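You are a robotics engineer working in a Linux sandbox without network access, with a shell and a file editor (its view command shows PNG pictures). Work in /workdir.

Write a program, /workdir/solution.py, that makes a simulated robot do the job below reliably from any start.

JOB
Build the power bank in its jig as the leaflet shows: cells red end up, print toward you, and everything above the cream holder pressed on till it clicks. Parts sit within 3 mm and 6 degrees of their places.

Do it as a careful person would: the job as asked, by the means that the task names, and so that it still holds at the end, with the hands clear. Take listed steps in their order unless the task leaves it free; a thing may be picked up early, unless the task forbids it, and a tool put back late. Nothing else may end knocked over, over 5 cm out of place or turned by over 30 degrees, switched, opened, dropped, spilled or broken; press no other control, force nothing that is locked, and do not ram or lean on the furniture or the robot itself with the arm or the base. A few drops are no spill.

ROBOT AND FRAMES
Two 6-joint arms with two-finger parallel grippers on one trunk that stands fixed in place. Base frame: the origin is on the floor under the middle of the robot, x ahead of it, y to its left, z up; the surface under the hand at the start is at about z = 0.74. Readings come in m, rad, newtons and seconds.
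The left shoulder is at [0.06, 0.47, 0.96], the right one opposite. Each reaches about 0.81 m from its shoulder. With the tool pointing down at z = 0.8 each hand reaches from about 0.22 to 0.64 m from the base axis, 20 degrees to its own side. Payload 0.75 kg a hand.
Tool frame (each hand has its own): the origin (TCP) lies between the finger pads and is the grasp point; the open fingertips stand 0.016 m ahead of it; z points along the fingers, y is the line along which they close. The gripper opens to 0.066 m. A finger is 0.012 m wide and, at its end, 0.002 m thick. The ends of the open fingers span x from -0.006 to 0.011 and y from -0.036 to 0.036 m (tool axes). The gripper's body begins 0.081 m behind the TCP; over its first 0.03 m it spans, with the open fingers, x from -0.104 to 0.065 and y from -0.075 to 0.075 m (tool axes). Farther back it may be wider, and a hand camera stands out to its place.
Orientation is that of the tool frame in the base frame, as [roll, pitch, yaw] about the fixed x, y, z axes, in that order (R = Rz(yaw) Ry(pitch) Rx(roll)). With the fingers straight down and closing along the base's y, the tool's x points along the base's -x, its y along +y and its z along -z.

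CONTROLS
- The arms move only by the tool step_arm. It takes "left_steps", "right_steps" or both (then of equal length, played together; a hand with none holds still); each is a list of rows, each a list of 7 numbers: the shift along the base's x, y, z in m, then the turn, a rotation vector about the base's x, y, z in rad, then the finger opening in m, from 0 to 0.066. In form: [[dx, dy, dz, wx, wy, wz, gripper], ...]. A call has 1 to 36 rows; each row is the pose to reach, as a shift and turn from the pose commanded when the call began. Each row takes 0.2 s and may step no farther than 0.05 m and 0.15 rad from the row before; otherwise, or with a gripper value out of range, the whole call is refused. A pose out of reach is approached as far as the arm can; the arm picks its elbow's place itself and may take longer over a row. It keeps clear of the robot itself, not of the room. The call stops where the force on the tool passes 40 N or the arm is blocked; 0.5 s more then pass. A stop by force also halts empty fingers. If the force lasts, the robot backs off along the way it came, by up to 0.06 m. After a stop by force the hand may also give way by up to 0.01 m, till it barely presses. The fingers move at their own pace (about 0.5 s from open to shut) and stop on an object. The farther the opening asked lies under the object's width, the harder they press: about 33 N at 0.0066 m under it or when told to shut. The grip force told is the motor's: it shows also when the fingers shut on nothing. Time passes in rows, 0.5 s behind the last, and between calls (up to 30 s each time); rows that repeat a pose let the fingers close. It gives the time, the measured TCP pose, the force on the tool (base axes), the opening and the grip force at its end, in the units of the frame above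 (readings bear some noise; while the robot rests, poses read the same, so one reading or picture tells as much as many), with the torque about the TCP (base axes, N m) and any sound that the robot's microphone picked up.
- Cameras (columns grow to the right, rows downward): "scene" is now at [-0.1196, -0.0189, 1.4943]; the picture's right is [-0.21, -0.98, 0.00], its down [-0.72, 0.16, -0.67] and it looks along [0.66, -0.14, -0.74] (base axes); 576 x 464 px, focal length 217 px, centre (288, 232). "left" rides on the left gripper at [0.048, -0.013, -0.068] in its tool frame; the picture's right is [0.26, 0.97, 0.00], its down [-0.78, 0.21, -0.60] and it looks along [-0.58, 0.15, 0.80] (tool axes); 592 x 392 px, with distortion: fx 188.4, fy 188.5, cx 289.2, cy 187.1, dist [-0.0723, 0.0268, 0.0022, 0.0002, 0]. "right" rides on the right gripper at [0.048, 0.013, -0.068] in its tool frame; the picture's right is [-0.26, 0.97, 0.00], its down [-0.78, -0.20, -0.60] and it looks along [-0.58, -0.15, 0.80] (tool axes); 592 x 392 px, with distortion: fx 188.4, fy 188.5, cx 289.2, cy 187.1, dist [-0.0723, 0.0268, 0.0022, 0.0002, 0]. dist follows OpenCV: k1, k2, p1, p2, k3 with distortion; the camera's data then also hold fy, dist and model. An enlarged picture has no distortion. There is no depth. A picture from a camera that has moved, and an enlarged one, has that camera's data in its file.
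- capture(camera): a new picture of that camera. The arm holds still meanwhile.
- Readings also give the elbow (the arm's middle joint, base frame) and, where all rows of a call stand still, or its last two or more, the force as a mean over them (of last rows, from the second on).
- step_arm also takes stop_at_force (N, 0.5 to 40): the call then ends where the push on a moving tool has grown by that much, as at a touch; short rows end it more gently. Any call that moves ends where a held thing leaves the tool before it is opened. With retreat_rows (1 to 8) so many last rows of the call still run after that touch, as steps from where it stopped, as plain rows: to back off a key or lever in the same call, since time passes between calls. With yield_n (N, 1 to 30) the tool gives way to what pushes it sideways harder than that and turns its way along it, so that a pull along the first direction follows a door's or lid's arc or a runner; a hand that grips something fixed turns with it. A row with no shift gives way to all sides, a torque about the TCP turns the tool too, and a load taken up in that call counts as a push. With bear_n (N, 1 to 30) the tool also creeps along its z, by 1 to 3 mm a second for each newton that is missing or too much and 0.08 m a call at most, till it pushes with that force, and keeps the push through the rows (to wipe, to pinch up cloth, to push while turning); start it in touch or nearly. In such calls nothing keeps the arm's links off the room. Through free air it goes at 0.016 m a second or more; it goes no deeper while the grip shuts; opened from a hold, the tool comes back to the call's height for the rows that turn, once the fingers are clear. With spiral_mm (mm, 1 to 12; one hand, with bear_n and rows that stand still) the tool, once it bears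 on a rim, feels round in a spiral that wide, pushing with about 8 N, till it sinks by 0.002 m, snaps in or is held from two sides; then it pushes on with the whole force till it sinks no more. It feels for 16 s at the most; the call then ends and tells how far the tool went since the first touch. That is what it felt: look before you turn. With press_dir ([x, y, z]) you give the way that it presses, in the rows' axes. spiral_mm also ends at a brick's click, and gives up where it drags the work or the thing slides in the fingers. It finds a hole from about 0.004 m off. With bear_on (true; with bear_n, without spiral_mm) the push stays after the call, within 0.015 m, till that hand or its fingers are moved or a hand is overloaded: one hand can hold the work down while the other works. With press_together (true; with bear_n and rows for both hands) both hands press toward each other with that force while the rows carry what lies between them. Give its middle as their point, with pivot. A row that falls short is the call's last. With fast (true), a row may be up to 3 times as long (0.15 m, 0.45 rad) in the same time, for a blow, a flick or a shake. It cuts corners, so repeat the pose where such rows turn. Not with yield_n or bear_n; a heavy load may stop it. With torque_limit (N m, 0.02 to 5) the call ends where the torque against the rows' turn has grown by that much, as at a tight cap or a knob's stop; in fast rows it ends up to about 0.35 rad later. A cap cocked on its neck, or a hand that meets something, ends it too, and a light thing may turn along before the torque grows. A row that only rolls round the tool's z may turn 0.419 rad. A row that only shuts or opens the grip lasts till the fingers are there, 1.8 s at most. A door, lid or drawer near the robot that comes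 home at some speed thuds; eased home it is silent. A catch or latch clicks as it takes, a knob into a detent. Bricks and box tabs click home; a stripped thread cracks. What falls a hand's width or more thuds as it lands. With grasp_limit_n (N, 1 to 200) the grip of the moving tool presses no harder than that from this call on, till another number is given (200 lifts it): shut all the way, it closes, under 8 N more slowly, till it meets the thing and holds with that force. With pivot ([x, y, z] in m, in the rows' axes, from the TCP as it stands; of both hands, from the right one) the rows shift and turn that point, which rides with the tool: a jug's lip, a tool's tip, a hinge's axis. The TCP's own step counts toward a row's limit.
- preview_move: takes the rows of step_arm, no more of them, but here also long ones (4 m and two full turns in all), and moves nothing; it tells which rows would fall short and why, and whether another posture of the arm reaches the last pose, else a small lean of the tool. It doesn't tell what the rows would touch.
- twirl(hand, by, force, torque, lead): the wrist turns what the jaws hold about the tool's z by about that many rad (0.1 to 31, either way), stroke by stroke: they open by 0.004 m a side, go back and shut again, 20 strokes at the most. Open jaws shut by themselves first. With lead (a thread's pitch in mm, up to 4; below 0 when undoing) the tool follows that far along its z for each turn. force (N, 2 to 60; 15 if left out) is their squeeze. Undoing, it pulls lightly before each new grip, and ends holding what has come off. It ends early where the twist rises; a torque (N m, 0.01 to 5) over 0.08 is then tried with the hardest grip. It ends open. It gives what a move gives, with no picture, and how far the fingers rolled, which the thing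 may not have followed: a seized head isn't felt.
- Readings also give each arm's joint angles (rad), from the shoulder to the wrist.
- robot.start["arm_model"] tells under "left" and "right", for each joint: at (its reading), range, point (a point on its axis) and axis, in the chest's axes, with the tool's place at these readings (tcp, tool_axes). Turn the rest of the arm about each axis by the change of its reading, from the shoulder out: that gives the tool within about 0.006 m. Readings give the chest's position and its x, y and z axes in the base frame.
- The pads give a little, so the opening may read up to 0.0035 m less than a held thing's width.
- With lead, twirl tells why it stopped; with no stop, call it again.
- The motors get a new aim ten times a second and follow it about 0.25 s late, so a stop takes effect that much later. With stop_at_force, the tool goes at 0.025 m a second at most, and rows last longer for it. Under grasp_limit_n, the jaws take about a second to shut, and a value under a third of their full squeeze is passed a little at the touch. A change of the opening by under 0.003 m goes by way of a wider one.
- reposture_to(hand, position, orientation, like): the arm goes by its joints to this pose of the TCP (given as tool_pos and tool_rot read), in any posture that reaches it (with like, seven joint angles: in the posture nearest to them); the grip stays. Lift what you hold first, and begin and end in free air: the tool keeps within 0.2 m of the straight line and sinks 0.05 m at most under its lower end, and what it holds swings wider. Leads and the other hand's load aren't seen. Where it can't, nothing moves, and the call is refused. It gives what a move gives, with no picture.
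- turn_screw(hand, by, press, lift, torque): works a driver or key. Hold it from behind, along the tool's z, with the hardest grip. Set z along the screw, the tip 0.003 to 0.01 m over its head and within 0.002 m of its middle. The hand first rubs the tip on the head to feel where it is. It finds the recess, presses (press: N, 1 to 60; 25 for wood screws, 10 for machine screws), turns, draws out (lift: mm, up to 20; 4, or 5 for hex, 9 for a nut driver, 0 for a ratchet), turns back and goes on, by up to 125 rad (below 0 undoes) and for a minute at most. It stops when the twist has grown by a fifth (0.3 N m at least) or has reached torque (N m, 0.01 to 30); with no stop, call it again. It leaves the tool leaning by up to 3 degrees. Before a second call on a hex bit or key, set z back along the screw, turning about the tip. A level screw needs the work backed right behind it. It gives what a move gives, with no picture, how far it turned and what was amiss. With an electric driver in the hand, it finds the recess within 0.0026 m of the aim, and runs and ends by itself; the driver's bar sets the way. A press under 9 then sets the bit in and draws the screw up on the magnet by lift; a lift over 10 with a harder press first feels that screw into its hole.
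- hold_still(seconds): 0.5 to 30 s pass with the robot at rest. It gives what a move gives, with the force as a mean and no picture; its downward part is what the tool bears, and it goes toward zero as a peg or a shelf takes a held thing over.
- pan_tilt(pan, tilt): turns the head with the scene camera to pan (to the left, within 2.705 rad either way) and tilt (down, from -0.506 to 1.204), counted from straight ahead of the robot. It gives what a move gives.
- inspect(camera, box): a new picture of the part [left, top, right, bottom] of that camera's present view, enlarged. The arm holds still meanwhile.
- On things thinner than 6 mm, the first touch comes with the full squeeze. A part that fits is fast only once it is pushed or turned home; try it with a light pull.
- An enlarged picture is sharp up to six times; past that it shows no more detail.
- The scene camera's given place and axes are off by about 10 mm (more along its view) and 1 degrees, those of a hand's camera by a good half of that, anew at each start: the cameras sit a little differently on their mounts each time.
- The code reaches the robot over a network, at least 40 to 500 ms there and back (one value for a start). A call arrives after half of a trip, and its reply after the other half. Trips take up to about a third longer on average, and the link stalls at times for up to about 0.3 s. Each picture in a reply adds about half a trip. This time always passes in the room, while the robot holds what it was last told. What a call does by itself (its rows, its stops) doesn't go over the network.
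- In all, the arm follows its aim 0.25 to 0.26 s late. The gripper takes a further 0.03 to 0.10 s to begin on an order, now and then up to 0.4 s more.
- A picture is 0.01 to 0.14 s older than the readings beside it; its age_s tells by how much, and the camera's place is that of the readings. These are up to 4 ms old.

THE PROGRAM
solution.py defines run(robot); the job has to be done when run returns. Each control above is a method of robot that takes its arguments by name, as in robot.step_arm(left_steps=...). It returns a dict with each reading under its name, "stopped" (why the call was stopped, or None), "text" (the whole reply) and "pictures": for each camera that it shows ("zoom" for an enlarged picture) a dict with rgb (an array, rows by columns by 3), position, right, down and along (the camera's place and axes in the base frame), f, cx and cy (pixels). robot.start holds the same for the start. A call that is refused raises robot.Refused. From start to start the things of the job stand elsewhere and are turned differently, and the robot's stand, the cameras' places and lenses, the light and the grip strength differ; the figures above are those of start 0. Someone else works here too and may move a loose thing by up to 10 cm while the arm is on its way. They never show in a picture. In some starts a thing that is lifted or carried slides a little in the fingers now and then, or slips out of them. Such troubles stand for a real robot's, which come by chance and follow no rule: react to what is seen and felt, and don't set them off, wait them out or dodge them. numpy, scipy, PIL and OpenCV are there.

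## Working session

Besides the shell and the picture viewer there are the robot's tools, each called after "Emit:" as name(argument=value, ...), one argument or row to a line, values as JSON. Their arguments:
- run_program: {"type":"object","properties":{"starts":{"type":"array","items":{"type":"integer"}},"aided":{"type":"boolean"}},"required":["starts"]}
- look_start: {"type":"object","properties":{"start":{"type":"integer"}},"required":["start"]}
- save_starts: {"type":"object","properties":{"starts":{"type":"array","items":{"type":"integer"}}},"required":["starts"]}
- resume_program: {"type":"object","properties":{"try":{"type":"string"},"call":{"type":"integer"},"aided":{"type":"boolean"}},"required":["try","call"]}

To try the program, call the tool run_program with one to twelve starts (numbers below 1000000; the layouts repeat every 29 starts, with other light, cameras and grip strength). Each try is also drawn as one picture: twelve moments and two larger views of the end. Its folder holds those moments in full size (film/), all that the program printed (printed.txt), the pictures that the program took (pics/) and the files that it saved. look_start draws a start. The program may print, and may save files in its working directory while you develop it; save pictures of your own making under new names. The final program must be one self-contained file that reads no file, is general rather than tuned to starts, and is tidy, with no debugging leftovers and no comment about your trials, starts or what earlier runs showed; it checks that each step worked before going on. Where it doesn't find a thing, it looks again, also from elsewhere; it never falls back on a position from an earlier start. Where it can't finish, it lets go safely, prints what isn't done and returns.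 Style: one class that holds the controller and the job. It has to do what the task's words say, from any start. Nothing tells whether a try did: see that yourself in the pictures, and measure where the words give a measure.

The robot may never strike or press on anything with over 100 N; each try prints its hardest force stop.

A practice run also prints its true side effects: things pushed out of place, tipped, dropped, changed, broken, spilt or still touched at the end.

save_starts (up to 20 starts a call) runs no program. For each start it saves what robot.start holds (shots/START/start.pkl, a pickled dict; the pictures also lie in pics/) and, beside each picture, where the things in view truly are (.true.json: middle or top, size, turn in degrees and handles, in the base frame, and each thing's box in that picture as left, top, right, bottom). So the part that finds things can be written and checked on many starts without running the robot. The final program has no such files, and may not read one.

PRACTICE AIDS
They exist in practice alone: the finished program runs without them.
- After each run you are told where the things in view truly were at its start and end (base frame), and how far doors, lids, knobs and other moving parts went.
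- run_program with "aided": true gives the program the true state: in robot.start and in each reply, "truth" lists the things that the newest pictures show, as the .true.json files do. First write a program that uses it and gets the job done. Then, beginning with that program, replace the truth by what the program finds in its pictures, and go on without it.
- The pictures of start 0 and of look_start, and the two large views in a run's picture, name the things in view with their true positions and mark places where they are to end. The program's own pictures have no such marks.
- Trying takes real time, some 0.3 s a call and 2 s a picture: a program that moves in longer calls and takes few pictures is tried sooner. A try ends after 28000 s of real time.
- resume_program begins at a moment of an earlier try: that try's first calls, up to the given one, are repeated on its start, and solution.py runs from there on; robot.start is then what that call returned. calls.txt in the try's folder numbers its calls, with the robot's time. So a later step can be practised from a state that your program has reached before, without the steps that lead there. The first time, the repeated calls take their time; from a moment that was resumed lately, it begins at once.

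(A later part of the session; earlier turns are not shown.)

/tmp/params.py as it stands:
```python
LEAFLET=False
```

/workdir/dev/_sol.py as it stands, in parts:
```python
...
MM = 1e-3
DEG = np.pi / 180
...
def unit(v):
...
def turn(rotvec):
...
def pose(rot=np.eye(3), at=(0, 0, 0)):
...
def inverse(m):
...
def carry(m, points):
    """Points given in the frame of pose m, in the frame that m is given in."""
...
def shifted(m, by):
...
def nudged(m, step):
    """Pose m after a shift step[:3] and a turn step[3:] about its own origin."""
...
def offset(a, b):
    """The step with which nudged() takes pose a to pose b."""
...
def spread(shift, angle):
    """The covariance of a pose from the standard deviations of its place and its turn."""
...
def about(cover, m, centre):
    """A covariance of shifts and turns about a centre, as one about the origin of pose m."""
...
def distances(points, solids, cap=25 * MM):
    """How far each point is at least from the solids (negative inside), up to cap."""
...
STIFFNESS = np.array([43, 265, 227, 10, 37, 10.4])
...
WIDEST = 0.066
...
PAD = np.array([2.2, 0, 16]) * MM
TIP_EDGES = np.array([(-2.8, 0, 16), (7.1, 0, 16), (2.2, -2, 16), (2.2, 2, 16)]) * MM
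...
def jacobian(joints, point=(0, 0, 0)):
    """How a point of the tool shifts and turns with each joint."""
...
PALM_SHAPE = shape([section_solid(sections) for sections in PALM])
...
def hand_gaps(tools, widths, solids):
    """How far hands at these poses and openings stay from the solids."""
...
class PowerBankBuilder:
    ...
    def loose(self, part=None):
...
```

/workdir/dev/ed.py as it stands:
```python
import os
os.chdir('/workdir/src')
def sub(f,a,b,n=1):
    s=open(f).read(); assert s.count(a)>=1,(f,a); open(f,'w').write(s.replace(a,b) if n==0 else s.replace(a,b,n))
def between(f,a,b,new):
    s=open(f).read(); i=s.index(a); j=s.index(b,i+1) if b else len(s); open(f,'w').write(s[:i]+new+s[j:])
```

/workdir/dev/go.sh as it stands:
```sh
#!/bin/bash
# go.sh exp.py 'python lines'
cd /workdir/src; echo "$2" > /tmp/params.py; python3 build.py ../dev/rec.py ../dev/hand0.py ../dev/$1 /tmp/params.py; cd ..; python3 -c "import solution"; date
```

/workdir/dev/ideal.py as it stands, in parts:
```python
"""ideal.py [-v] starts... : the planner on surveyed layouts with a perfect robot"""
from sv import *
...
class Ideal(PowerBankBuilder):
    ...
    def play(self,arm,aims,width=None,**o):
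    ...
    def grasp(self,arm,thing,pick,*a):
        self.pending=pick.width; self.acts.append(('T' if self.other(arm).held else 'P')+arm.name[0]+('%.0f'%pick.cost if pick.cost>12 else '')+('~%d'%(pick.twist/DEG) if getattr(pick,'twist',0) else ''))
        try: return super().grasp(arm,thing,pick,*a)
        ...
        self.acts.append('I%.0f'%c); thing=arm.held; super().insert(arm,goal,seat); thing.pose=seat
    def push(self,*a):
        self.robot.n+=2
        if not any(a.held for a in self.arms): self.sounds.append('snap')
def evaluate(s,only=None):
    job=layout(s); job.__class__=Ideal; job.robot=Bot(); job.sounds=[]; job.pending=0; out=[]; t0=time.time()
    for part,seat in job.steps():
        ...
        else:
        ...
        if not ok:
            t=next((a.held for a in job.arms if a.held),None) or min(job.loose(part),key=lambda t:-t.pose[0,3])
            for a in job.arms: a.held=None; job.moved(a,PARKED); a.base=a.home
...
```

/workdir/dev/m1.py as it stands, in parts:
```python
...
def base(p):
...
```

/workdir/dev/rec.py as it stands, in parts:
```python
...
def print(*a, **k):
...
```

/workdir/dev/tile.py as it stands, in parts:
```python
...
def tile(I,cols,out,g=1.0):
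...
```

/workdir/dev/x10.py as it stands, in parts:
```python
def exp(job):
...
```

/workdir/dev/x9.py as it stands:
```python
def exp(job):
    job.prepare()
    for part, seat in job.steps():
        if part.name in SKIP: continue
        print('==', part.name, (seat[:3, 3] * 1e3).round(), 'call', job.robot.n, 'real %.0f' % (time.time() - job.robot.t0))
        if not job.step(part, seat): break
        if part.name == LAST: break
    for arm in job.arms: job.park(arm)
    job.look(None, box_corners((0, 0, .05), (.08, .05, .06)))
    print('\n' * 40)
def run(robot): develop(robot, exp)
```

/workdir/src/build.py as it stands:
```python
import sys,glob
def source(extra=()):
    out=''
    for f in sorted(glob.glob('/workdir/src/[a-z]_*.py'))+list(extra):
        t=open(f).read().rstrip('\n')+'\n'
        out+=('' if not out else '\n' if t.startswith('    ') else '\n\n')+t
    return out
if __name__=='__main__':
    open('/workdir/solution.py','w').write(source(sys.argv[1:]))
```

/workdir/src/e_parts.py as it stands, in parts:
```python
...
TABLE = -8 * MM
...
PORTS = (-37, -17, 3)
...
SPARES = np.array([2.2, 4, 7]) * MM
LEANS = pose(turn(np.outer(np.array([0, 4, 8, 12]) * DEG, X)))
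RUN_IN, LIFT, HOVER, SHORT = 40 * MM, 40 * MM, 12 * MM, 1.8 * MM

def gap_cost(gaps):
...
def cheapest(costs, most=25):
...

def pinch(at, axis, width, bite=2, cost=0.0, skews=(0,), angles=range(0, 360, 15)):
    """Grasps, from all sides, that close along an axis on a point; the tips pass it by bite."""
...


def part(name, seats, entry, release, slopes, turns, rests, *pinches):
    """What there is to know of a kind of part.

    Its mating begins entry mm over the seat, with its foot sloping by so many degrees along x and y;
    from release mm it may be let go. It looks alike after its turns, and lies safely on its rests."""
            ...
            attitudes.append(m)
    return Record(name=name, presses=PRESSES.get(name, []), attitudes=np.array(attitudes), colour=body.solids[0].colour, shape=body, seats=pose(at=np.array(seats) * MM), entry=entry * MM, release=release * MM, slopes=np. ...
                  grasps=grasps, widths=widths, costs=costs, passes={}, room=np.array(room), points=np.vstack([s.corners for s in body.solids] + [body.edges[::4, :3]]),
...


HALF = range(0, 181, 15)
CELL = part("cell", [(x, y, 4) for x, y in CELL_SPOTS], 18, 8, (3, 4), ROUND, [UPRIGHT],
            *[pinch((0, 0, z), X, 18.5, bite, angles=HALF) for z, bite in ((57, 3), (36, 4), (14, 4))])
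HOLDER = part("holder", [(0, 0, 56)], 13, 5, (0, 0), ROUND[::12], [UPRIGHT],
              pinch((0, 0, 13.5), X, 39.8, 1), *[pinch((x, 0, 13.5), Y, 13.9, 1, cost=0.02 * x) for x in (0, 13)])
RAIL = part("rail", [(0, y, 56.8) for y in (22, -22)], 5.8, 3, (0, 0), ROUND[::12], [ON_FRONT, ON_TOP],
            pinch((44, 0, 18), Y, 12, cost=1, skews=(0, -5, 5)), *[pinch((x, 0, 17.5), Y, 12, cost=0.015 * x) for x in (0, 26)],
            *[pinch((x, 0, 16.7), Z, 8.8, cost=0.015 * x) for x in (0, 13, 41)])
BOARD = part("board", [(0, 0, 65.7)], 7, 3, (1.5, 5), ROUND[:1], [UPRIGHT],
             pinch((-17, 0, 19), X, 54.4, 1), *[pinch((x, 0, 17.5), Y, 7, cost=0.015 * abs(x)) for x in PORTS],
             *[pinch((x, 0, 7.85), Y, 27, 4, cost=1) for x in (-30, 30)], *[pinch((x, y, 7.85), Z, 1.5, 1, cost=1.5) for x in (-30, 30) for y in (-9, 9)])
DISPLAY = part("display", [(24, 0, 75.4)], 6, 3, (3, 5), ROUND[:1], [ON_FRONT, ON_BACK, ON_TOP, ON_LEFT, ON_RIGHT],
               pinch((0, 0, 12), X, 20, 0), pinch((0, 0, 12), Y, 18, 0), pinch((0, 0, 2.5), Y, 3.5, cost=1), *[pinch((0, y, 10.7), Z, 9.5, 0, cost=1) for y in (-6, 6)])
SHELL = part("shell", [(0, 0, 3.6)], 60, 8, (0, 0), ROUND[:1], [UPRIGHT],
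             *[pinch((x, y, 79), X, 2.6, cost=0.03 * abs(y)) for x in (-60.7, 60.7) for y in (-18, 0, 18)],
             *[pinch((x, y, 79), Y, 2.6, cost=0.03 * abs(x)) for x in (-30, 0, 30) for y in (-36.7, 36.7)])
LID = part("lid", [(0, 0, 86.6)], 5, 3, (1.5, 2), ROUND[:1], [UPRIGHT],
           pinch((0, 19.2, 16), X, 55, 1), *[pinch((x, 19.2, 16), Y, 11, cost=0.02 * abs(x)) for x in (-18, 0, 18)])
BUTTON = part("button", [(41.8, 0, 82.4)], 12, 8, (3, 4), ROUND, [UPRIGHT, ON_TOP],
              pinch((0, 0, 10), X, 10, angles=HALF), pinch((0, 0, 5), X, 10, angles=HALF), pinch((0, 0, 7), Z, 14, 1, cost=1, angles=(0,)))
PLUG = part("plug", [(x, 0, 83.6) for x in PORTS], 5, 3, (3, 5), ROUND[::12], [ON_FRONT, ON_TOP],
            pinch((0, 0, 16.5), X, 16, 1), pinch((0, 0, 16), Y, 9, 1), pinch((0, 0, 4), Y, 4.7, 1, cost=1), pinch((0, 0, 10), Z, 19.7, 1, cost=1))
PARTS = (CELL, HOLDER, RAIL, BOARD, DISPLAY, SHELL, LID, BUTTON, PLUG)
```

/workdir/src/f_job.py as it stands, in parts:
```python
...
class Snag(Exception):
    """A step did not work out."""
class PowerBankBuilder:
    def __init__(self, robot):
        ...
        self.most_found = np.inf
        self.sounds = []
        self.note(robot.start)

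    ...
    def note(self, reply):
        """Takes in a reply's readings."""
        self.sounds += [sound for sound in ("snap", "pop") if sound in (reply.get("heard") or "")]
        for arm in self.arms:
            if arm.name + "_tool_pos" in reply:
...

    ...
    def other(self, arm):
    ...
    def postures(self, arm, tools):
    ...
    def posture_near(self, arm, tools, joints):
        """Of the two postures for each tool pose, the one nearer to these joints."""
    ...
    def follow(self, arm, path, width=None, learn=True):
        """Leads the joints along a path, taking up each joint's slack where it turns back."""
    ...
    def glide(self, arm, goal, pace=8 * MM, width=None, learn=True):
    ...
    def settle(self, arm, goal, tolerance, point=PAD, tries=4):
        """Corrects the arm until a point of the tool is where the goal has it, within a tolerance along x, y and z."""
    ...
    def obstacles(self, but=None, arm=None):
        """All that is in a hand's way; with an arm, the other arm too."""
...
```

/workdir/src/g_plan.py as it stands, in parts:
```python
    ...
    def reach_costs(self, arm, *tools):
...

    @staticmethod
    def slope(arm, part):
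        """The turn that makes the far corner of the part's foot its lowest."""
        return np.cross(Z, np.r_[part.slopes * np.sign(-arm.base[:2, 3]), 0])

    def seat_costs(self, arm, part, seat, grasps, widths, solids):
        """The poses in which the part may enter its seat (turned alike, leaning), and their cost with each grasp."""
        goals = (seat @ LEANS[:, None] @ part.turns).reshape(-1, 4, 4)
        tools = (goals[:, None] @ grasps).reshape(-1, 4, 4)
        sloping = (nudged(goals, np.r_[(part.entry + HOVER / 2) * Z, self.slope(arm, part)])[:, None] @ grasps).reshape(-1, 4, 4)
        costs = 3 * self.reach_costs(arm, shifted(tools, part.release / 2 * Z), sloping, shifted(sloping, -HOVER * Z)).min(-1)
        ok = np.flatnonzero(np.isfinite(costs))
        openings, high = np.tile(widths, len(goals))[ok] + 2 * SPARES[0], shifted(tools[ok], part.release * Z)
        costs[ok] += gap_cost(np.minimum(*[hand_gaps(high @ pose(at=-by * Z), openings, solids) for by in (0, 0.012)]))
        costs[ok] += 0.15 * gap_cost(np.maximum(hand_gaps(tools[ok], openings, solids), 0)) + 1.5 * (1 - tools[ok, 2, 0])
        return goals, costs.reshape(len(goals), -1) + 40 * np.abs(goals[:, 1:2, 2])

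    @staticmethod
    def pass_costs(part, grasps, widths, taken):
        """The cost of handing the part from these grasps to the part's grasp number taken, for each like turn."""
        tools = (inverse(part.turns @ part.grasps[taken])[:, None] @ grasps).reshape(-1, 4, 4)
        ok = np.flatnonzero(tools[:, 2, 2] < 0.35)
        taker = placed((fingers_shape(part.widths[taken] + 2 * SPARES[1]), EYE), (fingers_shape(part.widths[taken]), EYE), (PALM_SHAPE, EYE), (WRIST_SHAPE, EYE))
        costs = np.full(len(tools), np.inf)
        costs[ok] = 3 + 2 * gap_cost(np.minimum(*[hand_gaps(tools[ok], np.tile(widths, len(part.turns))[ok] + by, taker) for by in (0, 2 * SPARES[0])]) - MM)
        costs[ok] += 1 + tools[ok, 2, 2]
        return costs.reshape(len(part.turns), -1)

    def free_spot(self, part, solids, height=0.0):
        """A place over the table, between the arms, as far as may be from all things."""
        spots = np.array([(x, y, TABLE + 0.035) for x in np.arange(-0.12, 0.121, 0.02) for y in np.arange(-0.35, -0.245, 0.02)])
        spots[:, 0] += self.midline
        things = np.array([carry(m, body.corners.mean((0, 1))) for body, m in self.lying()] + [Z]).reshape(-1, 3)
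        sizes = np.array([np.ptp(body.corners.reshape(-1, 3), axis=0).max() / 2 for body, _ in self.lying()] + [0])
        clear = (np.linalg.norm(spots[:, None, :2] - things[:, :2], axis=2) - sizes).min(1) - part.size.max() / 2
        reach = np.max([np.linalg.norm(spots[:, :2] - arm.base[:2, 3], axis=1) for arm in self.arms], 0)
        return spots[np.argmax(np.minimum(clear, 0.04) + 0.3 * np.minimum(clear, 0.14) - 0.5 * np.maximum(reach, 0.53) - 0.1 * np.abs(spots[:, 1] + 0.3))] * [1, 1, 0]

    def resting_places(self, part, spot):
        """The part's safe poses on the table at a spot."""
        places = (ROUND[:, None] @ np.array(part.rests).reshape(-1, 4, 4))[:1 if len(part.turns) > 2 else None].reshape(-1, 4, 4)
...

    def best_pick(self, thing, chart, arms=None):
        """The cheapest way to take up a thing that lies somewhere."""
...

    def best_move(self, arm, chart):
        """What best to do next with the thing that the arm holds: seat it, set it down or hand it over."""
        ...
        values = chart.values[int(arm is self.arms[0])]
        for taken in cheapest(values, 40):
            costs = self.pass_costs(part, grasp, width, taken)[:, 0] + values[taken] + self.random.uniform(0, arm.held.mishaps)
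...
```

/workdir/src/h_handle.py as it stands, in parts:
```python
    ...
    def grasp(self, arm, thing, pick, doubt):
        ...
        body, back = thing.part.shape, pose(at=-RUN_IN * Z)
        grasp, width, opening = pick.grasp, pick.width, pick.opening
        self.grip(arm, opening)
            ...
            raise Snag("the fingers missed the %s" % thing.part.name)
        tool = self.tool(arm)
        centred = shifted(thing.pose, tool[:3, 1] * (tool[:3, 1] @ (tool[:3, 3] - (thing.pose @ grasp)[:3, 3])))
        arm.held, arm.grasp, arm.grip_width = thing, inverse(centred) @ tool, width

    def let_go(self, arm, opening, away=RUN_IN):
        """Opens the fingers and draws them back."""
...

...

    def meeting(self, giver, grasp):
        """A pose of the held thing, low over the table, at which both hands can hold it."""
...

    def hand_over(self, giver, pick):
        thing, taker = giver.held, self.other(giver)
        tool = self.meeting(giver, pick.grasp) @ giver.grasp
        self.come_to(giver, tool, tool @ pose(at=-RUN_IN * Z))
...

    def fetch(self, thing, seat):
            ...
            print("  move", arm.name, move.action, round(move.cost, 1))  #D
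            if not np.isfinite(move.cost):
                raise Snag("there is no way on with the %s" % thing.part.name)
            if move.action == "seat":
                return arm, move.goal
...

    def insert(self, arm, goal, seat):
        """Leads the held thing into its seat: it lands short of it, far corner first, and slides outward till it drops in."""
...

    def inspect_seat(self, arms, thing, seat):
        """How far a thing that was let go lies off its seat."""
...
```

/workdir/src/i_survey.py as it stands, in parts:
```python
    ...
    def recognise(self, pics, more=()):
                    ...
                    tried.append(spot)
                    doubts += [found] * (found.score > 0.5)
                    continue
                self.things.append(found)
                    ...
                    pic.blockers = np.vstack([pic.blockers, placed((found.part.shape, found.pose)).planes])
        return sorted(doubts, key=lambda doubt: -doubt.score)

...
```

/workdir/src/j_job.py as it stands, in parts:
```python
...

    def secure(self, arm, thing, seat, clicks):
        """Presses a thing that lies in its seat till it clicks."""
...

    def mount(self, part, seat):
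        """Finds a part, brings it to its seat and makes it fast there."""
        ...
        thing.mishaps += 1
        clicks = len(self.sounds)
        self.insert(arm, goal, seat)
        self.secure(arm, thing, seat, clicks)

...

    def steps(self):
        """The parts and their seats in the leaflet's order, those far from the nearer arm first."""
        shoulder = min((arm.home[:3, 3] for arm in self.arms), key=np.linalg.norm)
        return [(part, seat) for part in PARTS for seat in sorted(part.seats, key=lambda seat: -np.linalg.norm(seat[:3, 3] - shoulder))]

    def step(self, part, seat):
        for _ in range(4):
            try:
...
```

```bash
cd /workdir/dev; cat > /tmp/e.py <<'EOF'
from ed import *
# ---- parts
between('e_parts.py','def pinch(','def part(','''def pinch(at, axis, width, bite=2, cost=0.0, skews=(0,), angles=range(0, 360, 15), shallow=False):
    """Grasps, from all sides, that close along an axis on a point; the tips pass it by bite.

    In a shallow grasp it is the tips' lowest corner that comes to the point."""
    rows = []
    for angle in angles:
        z = turn(axis * angle * DEG) @ (X if axis is Z else -Z)
        for y in (axis, -axis):
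            for skew in skews:
                rot = np.column_stack([np.cross(y, z), y, z]) @ turn(X * skew * DEG)
                tip = TIP_EDGES[int(rot[2, 0] < 0)] if shallow else PAD
                rows.append((pose(rot, np.array(at) * MM + rot @ (bite * MM * Z - tip)), width * MM, cost + 0.1 * abs(skew)))
    return rows


''')
sub('e_parts.py','def part(name, seats, entry, release','def part(name, seats, entries, release')
sub('e_parts.py','Its mating begins entry mm over the seat, with its foot sloping','It has to find its way in at the entries, in mm over the seat, with its foot sloping')
sub('e_parts.py','entry=entry * MM,','entries=np.array(entries) * MM,')
sub('e_parts.py','CELL_SPOTS], 18, 8,','CELL_SPOTS], [18], 8,')
sub('e_parts.py','[(0, 0, 56)], 13, 5','[(0, 0, 56)], [13], 5')
sub('e_parts.py','(22, -22)], 5.8, 3','(22, -22)], [5.8], 3')
sub('e_parts.py','[(0, 0, 65.7)], 7, 3','[(0, 0, 65.7)], [7], 3')
sub('e_parts.py','[(24, 0, 75.4)], 6, 3','[(24, 0, 75.4)], [6], 3')
sub('e_parts.py','[(0, 0, 3.6)], 60, 8','[(0, 0, 3.6)], [60, 18.4], 8')
sub('e_parts.py','[(0, 0, 86.6)], 5, 3','[(0, 0, 86.6)], [5], 3')
sub('e_parts.py','[(41.8, 0, 82.4)], 12, 8','[(41.8, 0, 82.4)], [12], 8')
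sub('e_parts.py','for x in PORTS], 5, 3,','for x in PORTS], [5], 4,')
sub('e_parts.py','HALF = range(0, 181, 15)','HALF, SLANTS = range(0, 181, 15), (-75, -60, -45, 45, 60, 75)')
sub('e_parts.py','pinch((0, 0, 12), X, 20, 0), pinch','pinch((0, 0, 12), X, 20, 0), pinch((0, 0, 10.5), X, 20, 0, 0.5, angles=SLANTS, shallow=True), pinch')
sub('e_parts.py','pinch((0, 0, 16.5), X, 16, 1), pinch','pinch((0, 0, 16.5), X, 16, 1), pinch((0, 0, 16.5), X, 16, 0.5, 2, angles=SLANTS, shallow=True), pinch')
sub('e_parts.py','RUN_IN, LIFT,','TWISTS = np.array([0, 15, -15, 30, -30, 45, -45]) * DEG\nRUN_IN, LIFT,')
# ---- planner
sub('g_plan.py','(part.entry + HOVER / 2)','(part.entries[0] + HOVER / 2)')
between('g_plan.py','    def best_pick(','    def best_move(','''    def twisted_costs(self, arm, thing, grasps, twist, solids):
        """pick_costs for a hand that is turned about the vertical, so that its fingers turn the thing as they close."""
        part, tools = thing.part, thing.pose @ grasps
        pivots = carry(tools, PAD)
        swings = shifted(pose(turn(twist * Z)), pivots - pivots @ turn(twist * Z).T)
        widths = np.tile(part.widths, len(part.turns)) / np.cos(twist) + 0.012 * np.tan(abs(twist))
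        costs, openings = self.pick_costs(arm, swings @ tools, widths, np.tile(SPARES[:, None], len(tools)), self.obstacles())
        costs[(np.abs(tools[:, 2, 1]) > 0.3) | (widths > 0.5 * part.size.max())] = np.inf
        for i in np.flatnonzero(np.isfinite(costs)):
            costs[i] += 6 + 10 * abs(twist) + gap_cost(distances(carry(swings[i] @ thing.pose, part.points) + 4 * MM * Z, solids).min())
        return costs, openings, inverse(thing.pose) @ swings @ tools

    def best_pick(self, thing, chart):
        """The cheapest way to take up a thing that lies somewhere."""
        part, solids, best = thing.part, self.obstacles(thing), None
        grasps = (part.turns[:, None] @ part.grasps).reshape(-1, 4, 4)
        for twist in TWISTS:
            for arm, values in zip(self.arms, chart.values):
                if twist == 0:
                    costs, openings = (table.ravel() for table in self.pick_table(arm, part, thing.pose[None], solids))
                    aims = grasps
                elif best.cost > values.min() + 8 + 10 * abs(twist) and len(part.turns) < 3:
                    costs, openings, aims = self.twisted_costs(arm, thing, grasps, twist, solids)
                else:
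                    continue
                costs = costs + np.tile(values, len(part.turns)) + self.random.uniform(0, thing.mishaps, costs.shape)
                i = costs.argmin()
                if best is None or costs[i] < best.cost:
                    best = Record(cost=costs[i], arm=arm, grasp=grasps[i], aim=aims[i], width=part.widths[i % len(part.widths)], opening=openings[i])
        return best

''')
between('g_plan.py','        for taken in cheapest(values, 40):',None,'''        for taken in cheapest(values, 60):
            costs = self.pass_costs(part, grasp, width, taken)[:, 0] + values[taken] + self.random.uniform(0, arm.held.mishaps)
            taking = part.turns[costs.argmin()] @ part.grasps[taken]
            options.append(Record(cost=costs.min(), action="pass", grasp=taking, aim=taking, width=part.widths[taken],
                                  opening=min(part.widths[taken] + 2 * SPARES[1], WIDEST)))
        for option in sorted(options, key=lambda option: option.cost)[:12]:
            if option.action == "pass":
                option.goal = self.meeting(arm, option.grasp)
            if np.isfinite(option.cost) and option.goal is not None:
                return option
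        raise Snag("there is no way on with the %s" % part.name)

    def meeting(self, giver, grasp):
        """A pose of the held thing, low over the table, at which both hands can hold it; None if there is none."""
        part, taker, solids = giver.held.part, self.other(giver), self.obstacles()
        poses = pose(Rotation.random(6000, rng=self.random).as_matrix())
        spots = self.free_spot(part, solids) + self.random.uniform([-0.02, -0.03, 0.05], [0.02, 0.03, 0.24], (len(poses), 3))
        poses, costs = shifted(poses, spots - carry(poses, part.middle)), 12 * spots[:, 2]
        for arm, g in ((giver, giver.grasp), (taker, grasp)):
            tools = poses @ g
            joints = np.nan_to_num(self.postures(arm, tools))
            costs += (self.reach_costs(arm, tools, tools @ pose(at=-RUN_IN * Z)) + 0.08 * np.abs(joints - arm.joints).sum(-1)).min(-1)
            costs += 2 * np.maximum(tools[:, 2, 2], 0) + np.maximum(tools[:, 0, 2] * arm.signs[0], -0.3)
            costs[carry(tools, PALM_SHAPE.corners.reshape(-1, 3))[..., 2].min(1) < TABLE + 0.015] = np.inf
        best = poses[cheapest(costs, 250)]
        if len(best):
            gaps = np.min([hand_gaps(best @ g @ pose(at=-by * Z), WIDEST, solids) for g in (giver.grasp, grasp) for by in (0, RUN_IN)]
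                          + [distances(carry(best, part.points), solids).min(1)], 0)
            return next(iter(best[gaps > 0.015]), None)
        return None
''')
# ---- handling
between('h_handle.py','    def meeting(','    def hand_over(','')
sub('h_handle.py','tool = self.meeting(giver, pick.grasp) @ giver.grasp','tool = pick.goal @ giver.grasp')
sub('h_handle.py','''            if not np.isfinite(move.cost):
                raise Snag("there is no way on with the %s" % thing.part.name)
''','')
sub('h_handle.py','grasp, width, opening = pick.grasp, pick.width, pick.opening','grasp, width, opening = pick.aim, pick.width, pick.opening')
between('h_handle.py','        tool = self.tool(arm)\n        centred','    def let_go','''        tool, aimed = self.tool(arm), thing.pose @ grasp
        centred = shifted(aimed @ inverse(pick.grasp), tool[:3, 1] * (tool[:3, 1] @ (tool[:3, 3] - aimed[:3, 3])))
        arm.held, arm.grasp, arm.grip_width = thing, inverse(centred) @ tool, width

''')
between('h_handle.py','    def insert(',None,'''    @staticmethod
    def bearings(arm):
        """The level directions outward from an arm to the jig, and across."""
        outward = unit(-arm.base[:3, 3] * [1, 1, 0])
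        return np.array([outward, np.cross(Z, outward)])

    def tool_over(self, arm, goal, height, aside=(0, 0), sloping=1.0):
        """The tool's pose that has the held thing so high over its goal, and aside along the arm's bearings."""
        return nudged(goal, np.r_[aside @ self.bearings(arm) + height * Z, sloping * self.slope(arm, arm.held.part)]) @ arm.grasp

    def foot(self, arm, goal):
        """How far aside of its goal and how high over it the held thing is."""
        step = arm.held.pose[:3, 3] - goal[:3, 3]
        return self.bearings(arm) @ step, step[2]

    def enter(self, arm, goal, seat, entry, depth):
        """Leads the held thing past a rim: it lands short, far corner first, and slides outward till it drops in."""
        thing = arm.held
        spots = np.mgrid[-4:4.1:0.5, -3:3.1:0.25].reshape(2, -1).T * MM
        chances = 1 / (1 + np.square(spots / MM).sum(1)) ** 2
        for attempt in range(12):
            if attempt in (0, 1, 3, 6, 9):
                arms = [arm] + [self.other(arm)] * (attempt > 1)
                if attempt == 3:
                    self.watch(arms[1], seat[:3, 3] + (entry + 0.01) * Z)
                self.measure(arms, thing, seat, about(spread(0.8 * MM, 0.015), thing.pose, carry(self.tool(arm), PAD)))
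            aside = spots[chances.argmax()]
            ready = self.tool_over(arm, goal, entry + 5 * MM, aside - [SHORT, 0])
            self.glide(arm, ready, 4 * MM)
            miss = self.settle(arm, ready, [0.8 * MM, 0.8 * MM, 3 * MM], inverse(arm.grasp)[:3, 3], 3)
            before = self.foot(arm, goal)
            tools = [self.tool_over(arm, goal, entry - down * MM, [aside[0] - short * SHORT, before[0][1]], sloping) for down, short, sloping in STROKE]
            reply = self.follow(arm, self.posture_near(arm, np.array(tools), arm.joints), learn=False)
            at, height = self.foot(arm, goal)
            print("   peck", attempt, (aside * 1e3).round(1), round(miss, 1), (np.r_[before] * 1e3).round(1), (np.r_[at, height] * 1e3).round(1), (offset(goal, thing.pose)[3:] * 1e3).round(), reply[arm.name + "_force"])  #D
            if self.latched or height < entry - depth:
                return
            swept = np.linspace(before[0], at, 7)[:, None]
            chances *= 1 - 0.7 * np.exp(-np.square((spots - swept) / (0.8 * MM)).sum(2).min(0))
            self.glide(arm, self.tool_over(arm, goal, entry + 9 * MM, at), 5 * MM, learn=False)
        raise Snag("the %s does not enter its seat" % thing.part.name)

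    def insert(self, arm, goal, seat):
        """Leads the held thing into its seat as far as there is room for the fingers, and lets it go."""
        part, opening = arm.held.part, arm.grip_width + 2 * SPARES[0]
        heights = np.linspace(0, part.release, 9)
        gaps = hand_gaps(np.array([self.tool_over(arm, goal, height, sloping=0) for height in heights]), opening, self.obstacles())
        lowest = heights[np.argmax(gaps > min(0.5 * MM, gaps.max() - 0.1 * MM))]
        self.latched = False
        self.come_over(arm, self.tool_over(arm, goal, part.entries[0] + HOVER), self.tool_over(arm, goal, part.release / 2, sloping=0))
        for entry in part.entries:
            if entry < part.entries[0]:
                self.glide(arm, self.tool_over(arm, goal, entry + HOVER), 4 * MM)
            self.enter(arm, goal, seat, entry, min(2.5 * MM, entry - lowest))
        at, height = self.foot(arm, goal)
        if not self.latched and height > lowest:
            reply = self.glide(arm, self.tool_over(arm, goal, lowest or -1.5 * MM, at, 0), 2 * MM, learn=False)
            print("   sunk", (np.r_[self.foot(arm, goal)] * 1e3).round(1), (offset(goal, arm.held.pose)[3:] * 1e3).round(), reply[arm.name + "_force"])  #D
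        self.let_go(arm, opening, 0.03)

    def press(self, arm, point, most):
        """Presses down on a point with the shut fingertips, ever harder, till something clicks or the force is at its most."""
        tilt, way, roll = np.mgrid[25:66:8, -40:41:10, 0:360:90].reshape(3, -1) * DEG
        way += np.arctan2(*(point - arm.base[:3, 3])[1::-1])
        rot = turn(np.outer(way, Z)) @ turn(np.outer(np.pi - tilt, Y)) @ turn(np.outer(roll, Z))
        tips = TIP_EDGES[(rot[:, 2] @ TIP_EDGES.T).argmin(1)]
        tools = pose(rot, point - (rot @ tips[..., None])[..., 0])
        costs = self.reach_costs(arm, shifted(tools, 0.015 * Z), shifted(tools, -4 * MM * Z)).min(-1) + 2 * tilt + 0.3 * (1 - np.cos(roll))
        costs += gap_cost(hand_gaps(shifted(tools, 4 * MM * Z), 0, self.obstacles()))
        tool, tip = tools[costs.argmin()], tips[costs.argmin()]
        self.glide(arm, shifted(self.tool(arm), 0.01 * Z), width=0)
        self.come_to(arm, shifted(tool, 0.015 * Z), tool)
        self.glide(arm, shifted(tool, 5 * MM * Z), 4 * MM)
        self.settle(arm, shifted(tool, 5 * MM * Z), [MM, MM, 2.5 * MM], tip)
        reply = self.glide(arm, shifted(tool, -4 * MM * Z), 3 * MM, learn=False)
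        print("   press tilt %.0f roll %.0f touch" % (tilt[costs.argmin()] / DEG, roll[costs.argmin()] / DEG), ((carry(self.tool(arm), tip) - point) * 1e3).round(1))  #D
        touching, give = arm.aim, jacobian(arm.joints, tip)[:3].T @ (-Z) / STIFFNESS
        for force in range(3, most + 1, 3):
            if self.latched or reply["stopped"]:
                break
            reply = self.play(arm, [touching + give * (force - 1.5), touching + give * force])
            print("    F", force, ((carry(self.tool(arm), tip) - point) * 1e3).round(1), reply[arm.name + "_force"])  #D
        if not reply["stopped"]:
            self.play(arm, np.linspace(arm.aim, touching, 4)[1:])
        self.glide(arm, shifted(self.tool(arm), 0.02 * Z), learn=False)

    def inspect_seat(self, arm, thing, seat):
        """Makes sure that a thing that was let go lies in its seat, and tells how high over it."""
        part, like = thing.part, seat @ thing.part.turns
        seat = like[np.linalg.norm(offset(like, thing.pose)[:, 3:], axis=1).argmin()]
        guess = shifted(seat, np.clip(thing.pose[2, 3] - seat[2, 3], 0, 0.006) / 2 * Z * (not self.latched))
        for viewer in (arm, self.other(arm)):
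            if viewer is not arm:
                self.watch(viewer, carry(seat, part.middle))
            thing.pose = guess
            match = self.measure((viewer,), thing, seat, spread([0.7 * MM, 0.7 * MM, 3 * MM], 0.03))
            step = offset(seat, thing.pose)
            print("   seated %.2f" % match, (step * 1e3).round(1))  #D
            if match > 0.45 and np.linalg.norm(step[:2]) < 2.5 * MM and step[2] < part.entries[-1] + MM and np.linalg.norm(step[3:5]) < 8 * DEG or self.latched:
                return step[2]
        raise Snag("the %s is not in its seat" % part.name)
''')
sub('e_parts.py','RUN_IN, LIFT,','# The stroke that finds a way in: how far under the rim, how much of SHORT and how much of the slope.\nSTROKE = ((-2.5, 1, 1), (0, 1, 1), (2, 1, 1), (3.5, 0.8, 1), (5, 0.6, 1), (6, 0.3, 0.9), (7, 0, 0.6), (8, 0, 0.3))\nRUN_IN, LIFT,')
sub('f_job.py','self.sounds = []','self.latched = False')
sub('f_job.py','''        self.sounds += [sound for sound in ("snap", "pop") if sound in (reply.get("heard") or "")]
''','''        heard = reply.get("heard") or ""
        if "snap" in heard or "pop" in heard:
            self.latched = heard.rfind("snap") > heard.rfind("pop")
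''')
between('j_job.py','    def secure(','    def mount(','''    def secure(self, arm, thing, seat):
        """Makes sure that a thing lies in its seat, and presses it home till it clicks."""
        part = thing.part
        self.inspect_seat(arm, thing, seat)
        for most in (12, 21, 30):
            for point in part.presses:
                if not self.latched:
                    self.press(arm, carry(thing.pose, np.array(point) * MM), most)
                    self.inspect_seat(arm, thing, seat)
        if part.presses and not self.latched:
            raise Snag("the %s does not click" % part.name)
        thing.pose, thing.seated = self.seat_near(thing, seat), True

''')
sub('j_job.py','''        clicks = len(self.sounds)
''','')
sub('j_job.py','self.secure(arm, thing, seat, clicks)','self.secure(arm, thing, seat)')
sub('h_handle.py','''        part, like = thing.part, seat @ thing.part.turns
        seat = like[np.linalg.norm(offset(like, thing.pose)[:, 3:], axis=1).argmin()]
''','''        part, seat = thing.part, self.seat_near(thing, seat)
''')
sub('h_handle.py','    def inspect_seat(','''    @staticmethod
    def seat_near(thing, seat):
        """The seat, turned as the thing is."""
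        like = seat @ thing.part.turns
        return like[np.linalg.norm(offset(like, thing.pose)[:, 3:], axis=1).argmin()]

    def inspect_seat(''')
between('j_job.py','    def steps(','    def step(','''    def steps(self):
        """The parts and their seats in the leaflet's order; those far from the nearer arm come first, the middle plug last."""
        shoulder = min((arm.home[:3, 3] for arm in self.arms), key=np.linalg.norm)
        steps = [(part, seat) for part in PARTS for seat in sorted(part.seats, key=lambda seat: -np.linalg.norm(seat[:3, 3] - shoulder))]
        return steps[:-2] + steps[:-3:-1]

''')
EOF
PYTHONPATH=. python3 /tmp/e.py; cd /workdir/dev; python3 - <<'EOF'
s=open('ideal.py').read()
s=s.replace("('~%d'%(pick.twist/DEG) if getattr(pick,'twist',0) else '')","('~%.0f'%(np.linalg.norm(offset(pick.aim,pick.grasp)[3:])/DEG) if not np.allclose(pick.aim,pick.grasp) else '')")
s=s.replace("""    def push(self,*a):
        self.robot.n+=2
        if not any(a.held for a in self.arms): self.sounds.append('snap')
""","""    def press(self,*a):
        super().press(*a[:2],3); self.latched=True
    def inspect_seat(self,*a): self.robot.n+=1; return 0
""").replace("job.sounds=[]","job.latched=False")
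s=s.replace("t=next((a.held for a in job.arms if a.held),None) or min(job.loose(part),key=lambda t:-t.pose[0,3])","t=next((a.held for a in job.arms if a.held),None) or min(job.loose(part),key=lambda t:-t.pose[0,3])")
open('ideal.py','w').write(s)
EOF
cat sol.py; export OMP_NUM_THREADS=1; N="holder rail board display shell lid button plug"; (python3 ideal.py $N 0 1 2 3 4 5 6 7 8 9 > /tmp/i1.txt 2>&1 &  sleep 3; python3 ideal.py $N 10 11 12 13 14 15 16 17 18 > /tmp/i2.txt 2>&1; wait); cat /tmp/i1.txt /tmp/i2.txt
```

```text
import sys; sys.path.insert(0,'/workdir/src')
import build
open('/workdir/dev/_sol.py','w').write(build.source())
from _sol import *
import _sol
0 calls 609 cpu 52 ho:Pl,R,Pr,I1 ra:Pl15,Tr14,I9 ra:Pl21~30,Tr,I2 bo:Pr,Tl,Tr,I1 di:Pr19,Tl19,Tr15,I11 sh:Pr,R,Pr,I2 li:Pr,I3 bu:Pr,I6 pl:Pr13,Tl13,Tr,I3 pl:Pr,I5 pl:Pl40,Tr37,R,Pl17,Tr16,I11
1 calls 510 cpu 40 ho:Pl,R,Pr,I1 ra:Pl12,Tr12,I7 ra:Pr16,Tl,Tr,I2 bo:Pr,Tl,Tr,I1 di:!!there is no way to take the display!! sh:Pr,R,Pr,I2 li:Pr,I3 bu:Pr,I6 pl:Pr,Tl,Tr,I3 pl:Pl14,R,Pr,I2 pl:!!there is no way to take the plug!!
2 calls 546 cpu 40 ho:Pl,R,Pr,I1 ra:Pl17,Tr15,I9 ra:Pl28,Tr,I2 bo:Pr,Tl,Tr,I1 di:Pr13,I12 sh:Pr,R,Pr,I2 li:Pr,R,Pr,I3 bu:Pr,I6 pl:Pr,I7 pl:Pr,I3 pl:Pr20,Tl20,Tr16,I11
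3 calls 564 cpu 41 ho:Pl,R,Pr,I1 ra:Pl29,Tr16,I11 ra:!!there is no way to take the rail!! bo:Pr,Tl,Tr,I1 di:Pr19,Tl19,Tr15,I11 sh:Pr,R,Pr,I2 li:Pr,I5 bu:Pr,I6 pl:Pr13,Tl13,Tr,I3 pl:Pr,I4 pl:Pr21,Tl20,Tr16,I11
4 calls 506 cpu 38 ho:Pl,R,Pr,I1 ra:Pr21,Tl16,Tr13,I8 ra:Pl31~15,Tr,I2 bo:Pr,Tl,Tr,I1 di:Pr,I11 sh:Pr,I2 li:Pr,I2 bu:Pr,I6 pl:Pr,I4 pl:Pr,I4 pl:Pr18,I15
5 calls 569 cpu 39 ho:Pl,R,Pr,I1 ra:Pl16,Tr16,I10 ra:Pl18,Tr,I2 bo:Pr,Tl,Tr,I1 di:Pr21,R,Pl16,Tr15,I11 sh:Pr,I2 li:Pr,R,Pr,I5 bu:Pr,I6 pl:Pr,I3 pl:Pr,I3 pl:Pr20,Tl20,Tr16,I11
6 calls 507 cpu 45 ho:Pl,R,Pr,I1 ra:Pl19,Tr14,I9 ra:Pr35~15,Tl,Tr,I2 bo:Pr,Tl,Tr,I1 di:Pr13,I11 sh:Pr,I2 li:Pr,I3 bu:Pr,I6 pl:Pr,I7 pl:Pr,I3 pl:Pr20,I17
7 calls 545 cpu 45 ho:Pl,R,Pr,I1 ra:Pl13,Tr12,I7 ra:Pl,Tr,I2 bo:Pr,Tl,Tr,I1 di:Pr19,Tl19,Tr15,I10 sh:Pr,I1 li:Pr,I2 bu:Pr,I6 pl:Pr,I5 pl:Pr,I2 pl:Pr20,Tl20,Tr16,I11
8 calls 578 cpu 40 ho:Pl,R,Pr,I3 ra:Pr,I10 ra:Pl,Tr,I2 bo:Pr,Tl,Tr,I1 di:Pr19,Tl19,Tr15,I11 sh:Pr,I2 li:Pr,R,Pr,I5 bu:Pr,I6 pl:Pr13,Tl13,Tr,I3 pl:Pr,I3 pl:Pr22,Tl21,Tr16,I11
9 calls 525 cpu 41 ho:Pl13,I12 ra:Pl22,Tr21,Tl17,I12 ra:Pl12,Tr,Tl,I2 bo:Pl,Tr,Tl,I1 di:!!there is no way to take the display!! sh:Pr,R,Pl,I2 li:!!there is no way to take the lid!! bu:Pr,I8 pl:Pl13,Tr13,Tl,I3 pl:Pr16,R,Pl,I5 pl:Pr28,R,Pl18,I12
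10 calls 578 cpu 46 ho:Pl,R,Pr,I1 ra:Pl12,Tr,I6 ra:Pr,Tl,Tr,I2 bo:Pr,Tl,Tr,I1 di:Pr,I10 sh:Pr,I2 li:Pr,R,Pr,I2 bu:Pr,I6 pl:Pr,I5 pl:Pr,Tl,Tr,I2 pl:Pr20,Tl20,Tr16,I10
11 calls 593 cpu 44 ho:Pl,R,Pr,I2 ra:Pl17,Tr15,I10 ra:!!there is no way to take the rail!! bo:Pr,Tl,Tr,I2 di:Pr19,Tl19,Tr15,I11 sh:Pr,I4 li:Pr15,R,Pl,R,Pr,I7 bu:Pr,I7 pl:Pr17,Tl17,Tr13,I7 pl:Pr,Tl,Tr,I2 pl:Pr22,Tl21,Tr17,I11
12 calls 501 cpu 38 ho:Pl,R,Pr,I4 ra:Pl14,Tr13,I9 ra:Pl,Tr,I2 bo:Pr,I1 di:Pr20,Tl20,Tr15,I11 sh:Pr,I2 li:Pr,R,Pr,I5 bu:!!there is no way to take the button!! pl:Pr,I10 pl:Pr,I4 pl:Pr20,Tl20,Tr16,I11
13 calls 579 cpu 36 ho:Pl21,Tr20,I16 ra:Pr18,Tl16,Tr13,I8 ra:Pl15,Tr,I2 bo:Pl12,R,Pr,Tl,Tr,I1 di:Pr14,I11 sh:Pr,I2 li:Pr,I5 bu:Pr,I6 pl:Pr13,Tl13,Tr,I3 pl:Pr,I6 pl:Pr20,Tl20,Tr16,I11
14 calls 555 cpu 37 ho:Pl,R,Pr,I2 ra:Pl17,Tr17,I11 ra:Pl,Tr,I3 bo:Pr,Tl,Tr,I2 di:Pr21,Tl20,Tr15,I11 sh:Pr,I2 li:Pr,R,Pr,I5 bu:Pr,I7 pl:Pr15,I13 pl:Pr,I5 pl:Pr21,Tl20,Tr16,I11
15 calls 580 cpu 38 ho:Pl,R,Pr,I2 ra:Pr13,I11 ra:Pl12,Tr,I3 bo:Pr,Tl,Tr,I1 di:Pr19,Tl19,Tr15,I11 sh:Pr,R,Pr,I2 li:Pr,I5 bu:Pr,I7 pl:Pr15,Tl15,Tr,I5 pl:Pr,I4 pl:Pr21,Tl20,Tr16,I11
16 calls 566 cpu 44 ho:Pl,R,Pr,I2 ra:Pl16,Tr16,I11 ra:Pl,Tr,I2 bo:Pr,Tl,Tr,I1 di:Pr,I11 sh:Pr,I2 li:Pr12,R,Pl,R,Pr,I5 bu:Pr,I6 pl:Pr,I9 pl:Pr,I3 pl:Pl45,Tr34,R,Pl17,Tr16,I11
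17 calls 514 cpu 43 ho:Pl,R,Pr,I1 ra:Pl,Tr,I6 ra:!!there is no way to take the rail!! bo:Pr,Tl,Tr,I1 di:Pl20,R,Pr,R,Pr,I8 sh:Pr,I1 li:Pr,R,Pr,I2 bu:Pr,I6 pl:Pr,Tl,Tr,I3 pl:Pr,I5 pl:Pr19,I16
18 calls 558 cpu 40 ho:Pl,R,Pr,I1 ra:Pr16,Tl14,Tr,I6 ra:Pl17,Tr,I2 bo:Pr,Tl,Tr,I1 di:Pl17,R,Pr14,I13 sh:Pr,R,Pr,I2 li:Pr,I5 bu:Pr,I6 pl:Pr,I6 pl:Pr,I2 pl:Pr20,Tl20,Tr16,I10
```

```bash
cd /workdir/dev; ./go.sh x9.py "SKIP=('cell','rail'); LAST=None"
```

```text
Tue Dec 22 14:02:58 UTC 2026
```

Emit:
run_program(
  starts=[4,10],
)

```text
start 4: the program ran to its end; ended at 89 s after 49 calls; force stops 0; side effects: none; picture: runs/030_start4/film.png
truly, at the start (base frame, m): teal battery cell middle [0.458, 0.326, 0.78], turned -139.0 degrees; teal battery cell middle [0.448, 0.243, 0.78], turned 130.0 degrees; teal battery cell middle [0.448, 0.191, 0.78], turned 170.0 degrees; teal battery cell middle [0.332, 0.131, 0.772], turned 120.0 degrees; teal battery cell middle [0.546, 0.315, 0.78], turned -75.0 degrees; teal battery cell middle [0.701, 0.275, 0.78], turned 11.0 degrees; teal battery cell middle [0.513, 0.191, 0.78], turned -30.0 degrees; teal battery cell middle [0.559, 0.136, 0.78], turned -28.0 degrees; cream cell holder middle [0.608, 0.27, 0.763], turned -90.0 degrees; red contact rail middle [0.511, 0.002, 0.754], turned 75.0 degrees; red contact rail middle [0.549, -0.014, 0.754], turned 90.0 degrees; green charge board middle [0.364, -0.071, 0.752], turned -98.0 degrees; white charge display middle [0.35, -0.263, 0.748], turned -1.0 degrees; grey case shell middle [0.583, -0.23, 0.792], turned -77.0 degrees; black case lid middle [0.495, -0.388, 0.759], turned -46.0 degrees; white dust plug middle [0.524, -0.113, 0.758], turned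 -32.0 degrees
truly, at the end (base frame, m): teal battery cell middle [0.458, 0.326, 0.78], turned -139.0 degrees; teal battery cell middle [0.448, 0.243, 0.78], turned 130.0 degrees; teal battery cell middle [0.448, 0.191, 0.78], turned 170.0 degrees; teal battery cell middle [0.332, 0.131, 0.772], turned 120.0 degrees; teal battery cell middle [0.546, 0.315, 0.78], turned -75.0 degrees; teal battery cell middle [0.701, 0.275, 0.78], turned 11.0 degrees; teal battery cell middle [0.513, 0.191, 0.78], turned -30.0 degrees; teal battery cell middle [0.559, 0.136, 0.78], turned -28.0 degrees; cream cell holder middle [0.608, 0.27, 0.763], turned -90.0 degrees; red contact rail middle [0.511, 0.002, 0.754], turned 75.0 degrees; red contact rail middle [0.549, -0.014, 0.754], turned 90.0 degrees; green charge board middle [0.364, -0.071, 0.752], turned -98.0 degrees; white charge display middle [0.35, -0.263, 0.748], turned -1.0 degrees; grey case shell middle [0.583, -0.23, 0.792], turned -77.0 degrees; black case lid middle [0.495, -0.388, 0.759], turned -46.0 degrees; orange button cap middle [0.554, -0.501, 0.747], turned -145.0 degrees
EXC TypeError("can't multiply sequence by non-int of type 'numpy.bool'") recognise:1811 <- survey:1876 <- mount:1920 <- step:1950 <- exp:2048 <- develop:2018
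calls 49 pics 25 real 66 s cpu 9

start 10: the program ran to its end; ended at 85 s after 49 calls; force stops 0; side effects: none; picture: runs/030_start10/film.png
truly, at the start (base frame, m): teal battery cell middle [0.448, 0.295, 0.78], turned 90.0 degrees; teal battery cell middle [0.448, 0.243, 0.78], turned 130.0 degrees; teal battery cell middle [0.448, 0.191, 0.78], turned 170.0 degrees; teal battery cell middle [0.309, 0.049, 0.772], turned -161.0 degrees; teal battery cell middle [0.533, 0.331, 0.78], turned 21.0 degrees; teal battery cell middle [0.721, 0.238, 0.78], turned -120.0 degrees; teal battery cell middle [0.7, 0.174, 0.78], turned 16.0 degrees; teal battery cell middle [0.694, 0.133, 0.78], turned 29.0 degrees; cream cell holder middle [0.608, 0.27, 0.763], turned -90.0 degrees; red contact rail middle [0.489, -0.122, 0.754], turned -107.0 degrees; red contact rail middle [0.411, -0.019, 0.754], turned 133.0 degrees; green charge board middle [0.524, -0.211, 0.76], turned -19.0 degrees; white charge display middle [0.355, -0.395, 0.748], turned -112.0 degrees; grey case shell middle [0.364, -0.238, 0.789], turned -67.0 degrees; black case lid middle [0.668, -0.345, 0.759], turned 89.0 degrees; orange button cap middle [0.507, -0.43, 0.755], turned 65.0 degrees
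truly, at the end (base frame, m): teal battery cell middle [0.448, 0.295, 0.78], turned 90.0 degrees; teal battery cell middle [0.448, 0.243, 0.78], turned 130.0 degrees; teal battery cell middle [0.448, 0.191, 0.78], turned 170.0 degrees; teal battery cell middle [0.309, 0.049, 0.772], turned -161.0 degrees; teal battery cell middle [0.533, 0.331, 0.78], turned 21.0 degrees; teal battery cell middle [0.721, 0.238, 0.78], turned -120.0 degrees; teal battery cell middle [0.7, 0.174, 0.78], turned 16.0 degrees; teal battery cell middle [0.694, 0.133, 0.78], turned 29.0 degrees; cream cell holder middle [0.608, 0.27, 0.763], turned -90.0 degrees; red contact rail middle [0.489, -0.122, 0.754], turned -107.0 degrees; red contact rail middle [0.411, -0.019, 0.754], turned 133.0 degrees; green charge board middle [0.524, -0.211, 0.76], turned -19.0 degrees; white charge display middle [0.355, -0.395, 0.748], turned -112.0 degrees; grey case shell middle [0.364, -0.238, 0.789], turned -67.0 degrees; black case lid middle [0.668, -0.345, 0.759], turned 89.0 degrees; orange button cap middle [0.507, -0.43, 0.755], turned 65.0 degrees
EXC TypeError("can't multiply sequence by non-int of type 'numpy.bool'") recognise:1811 <- survey:1876 <- mount:1920 <- step:1950 <- exp:2048 <- develop:2018
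calls 49 pics 25 real 65 s cpu 9
```

```bash
cd /workdir/dev; cat > /tmp/e.py <<'EOF'
from ed import *
sub('i_survey.py','''                    doubts += [found] * (found.score > 0.5)
''','''                    doubts.append(found)
''')
sub('i_survey.py','return sorted(doubts, key','return sorted((doubt for doubt in doubts if doubt.score > 0.5), key')
EOF
PYTHONPATH=. python3 /tmp/e.py; ./go.sh x9.py "SKIP=('cell','rail'); LAST=None"
```

```text
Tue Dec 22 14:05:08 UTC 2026
```

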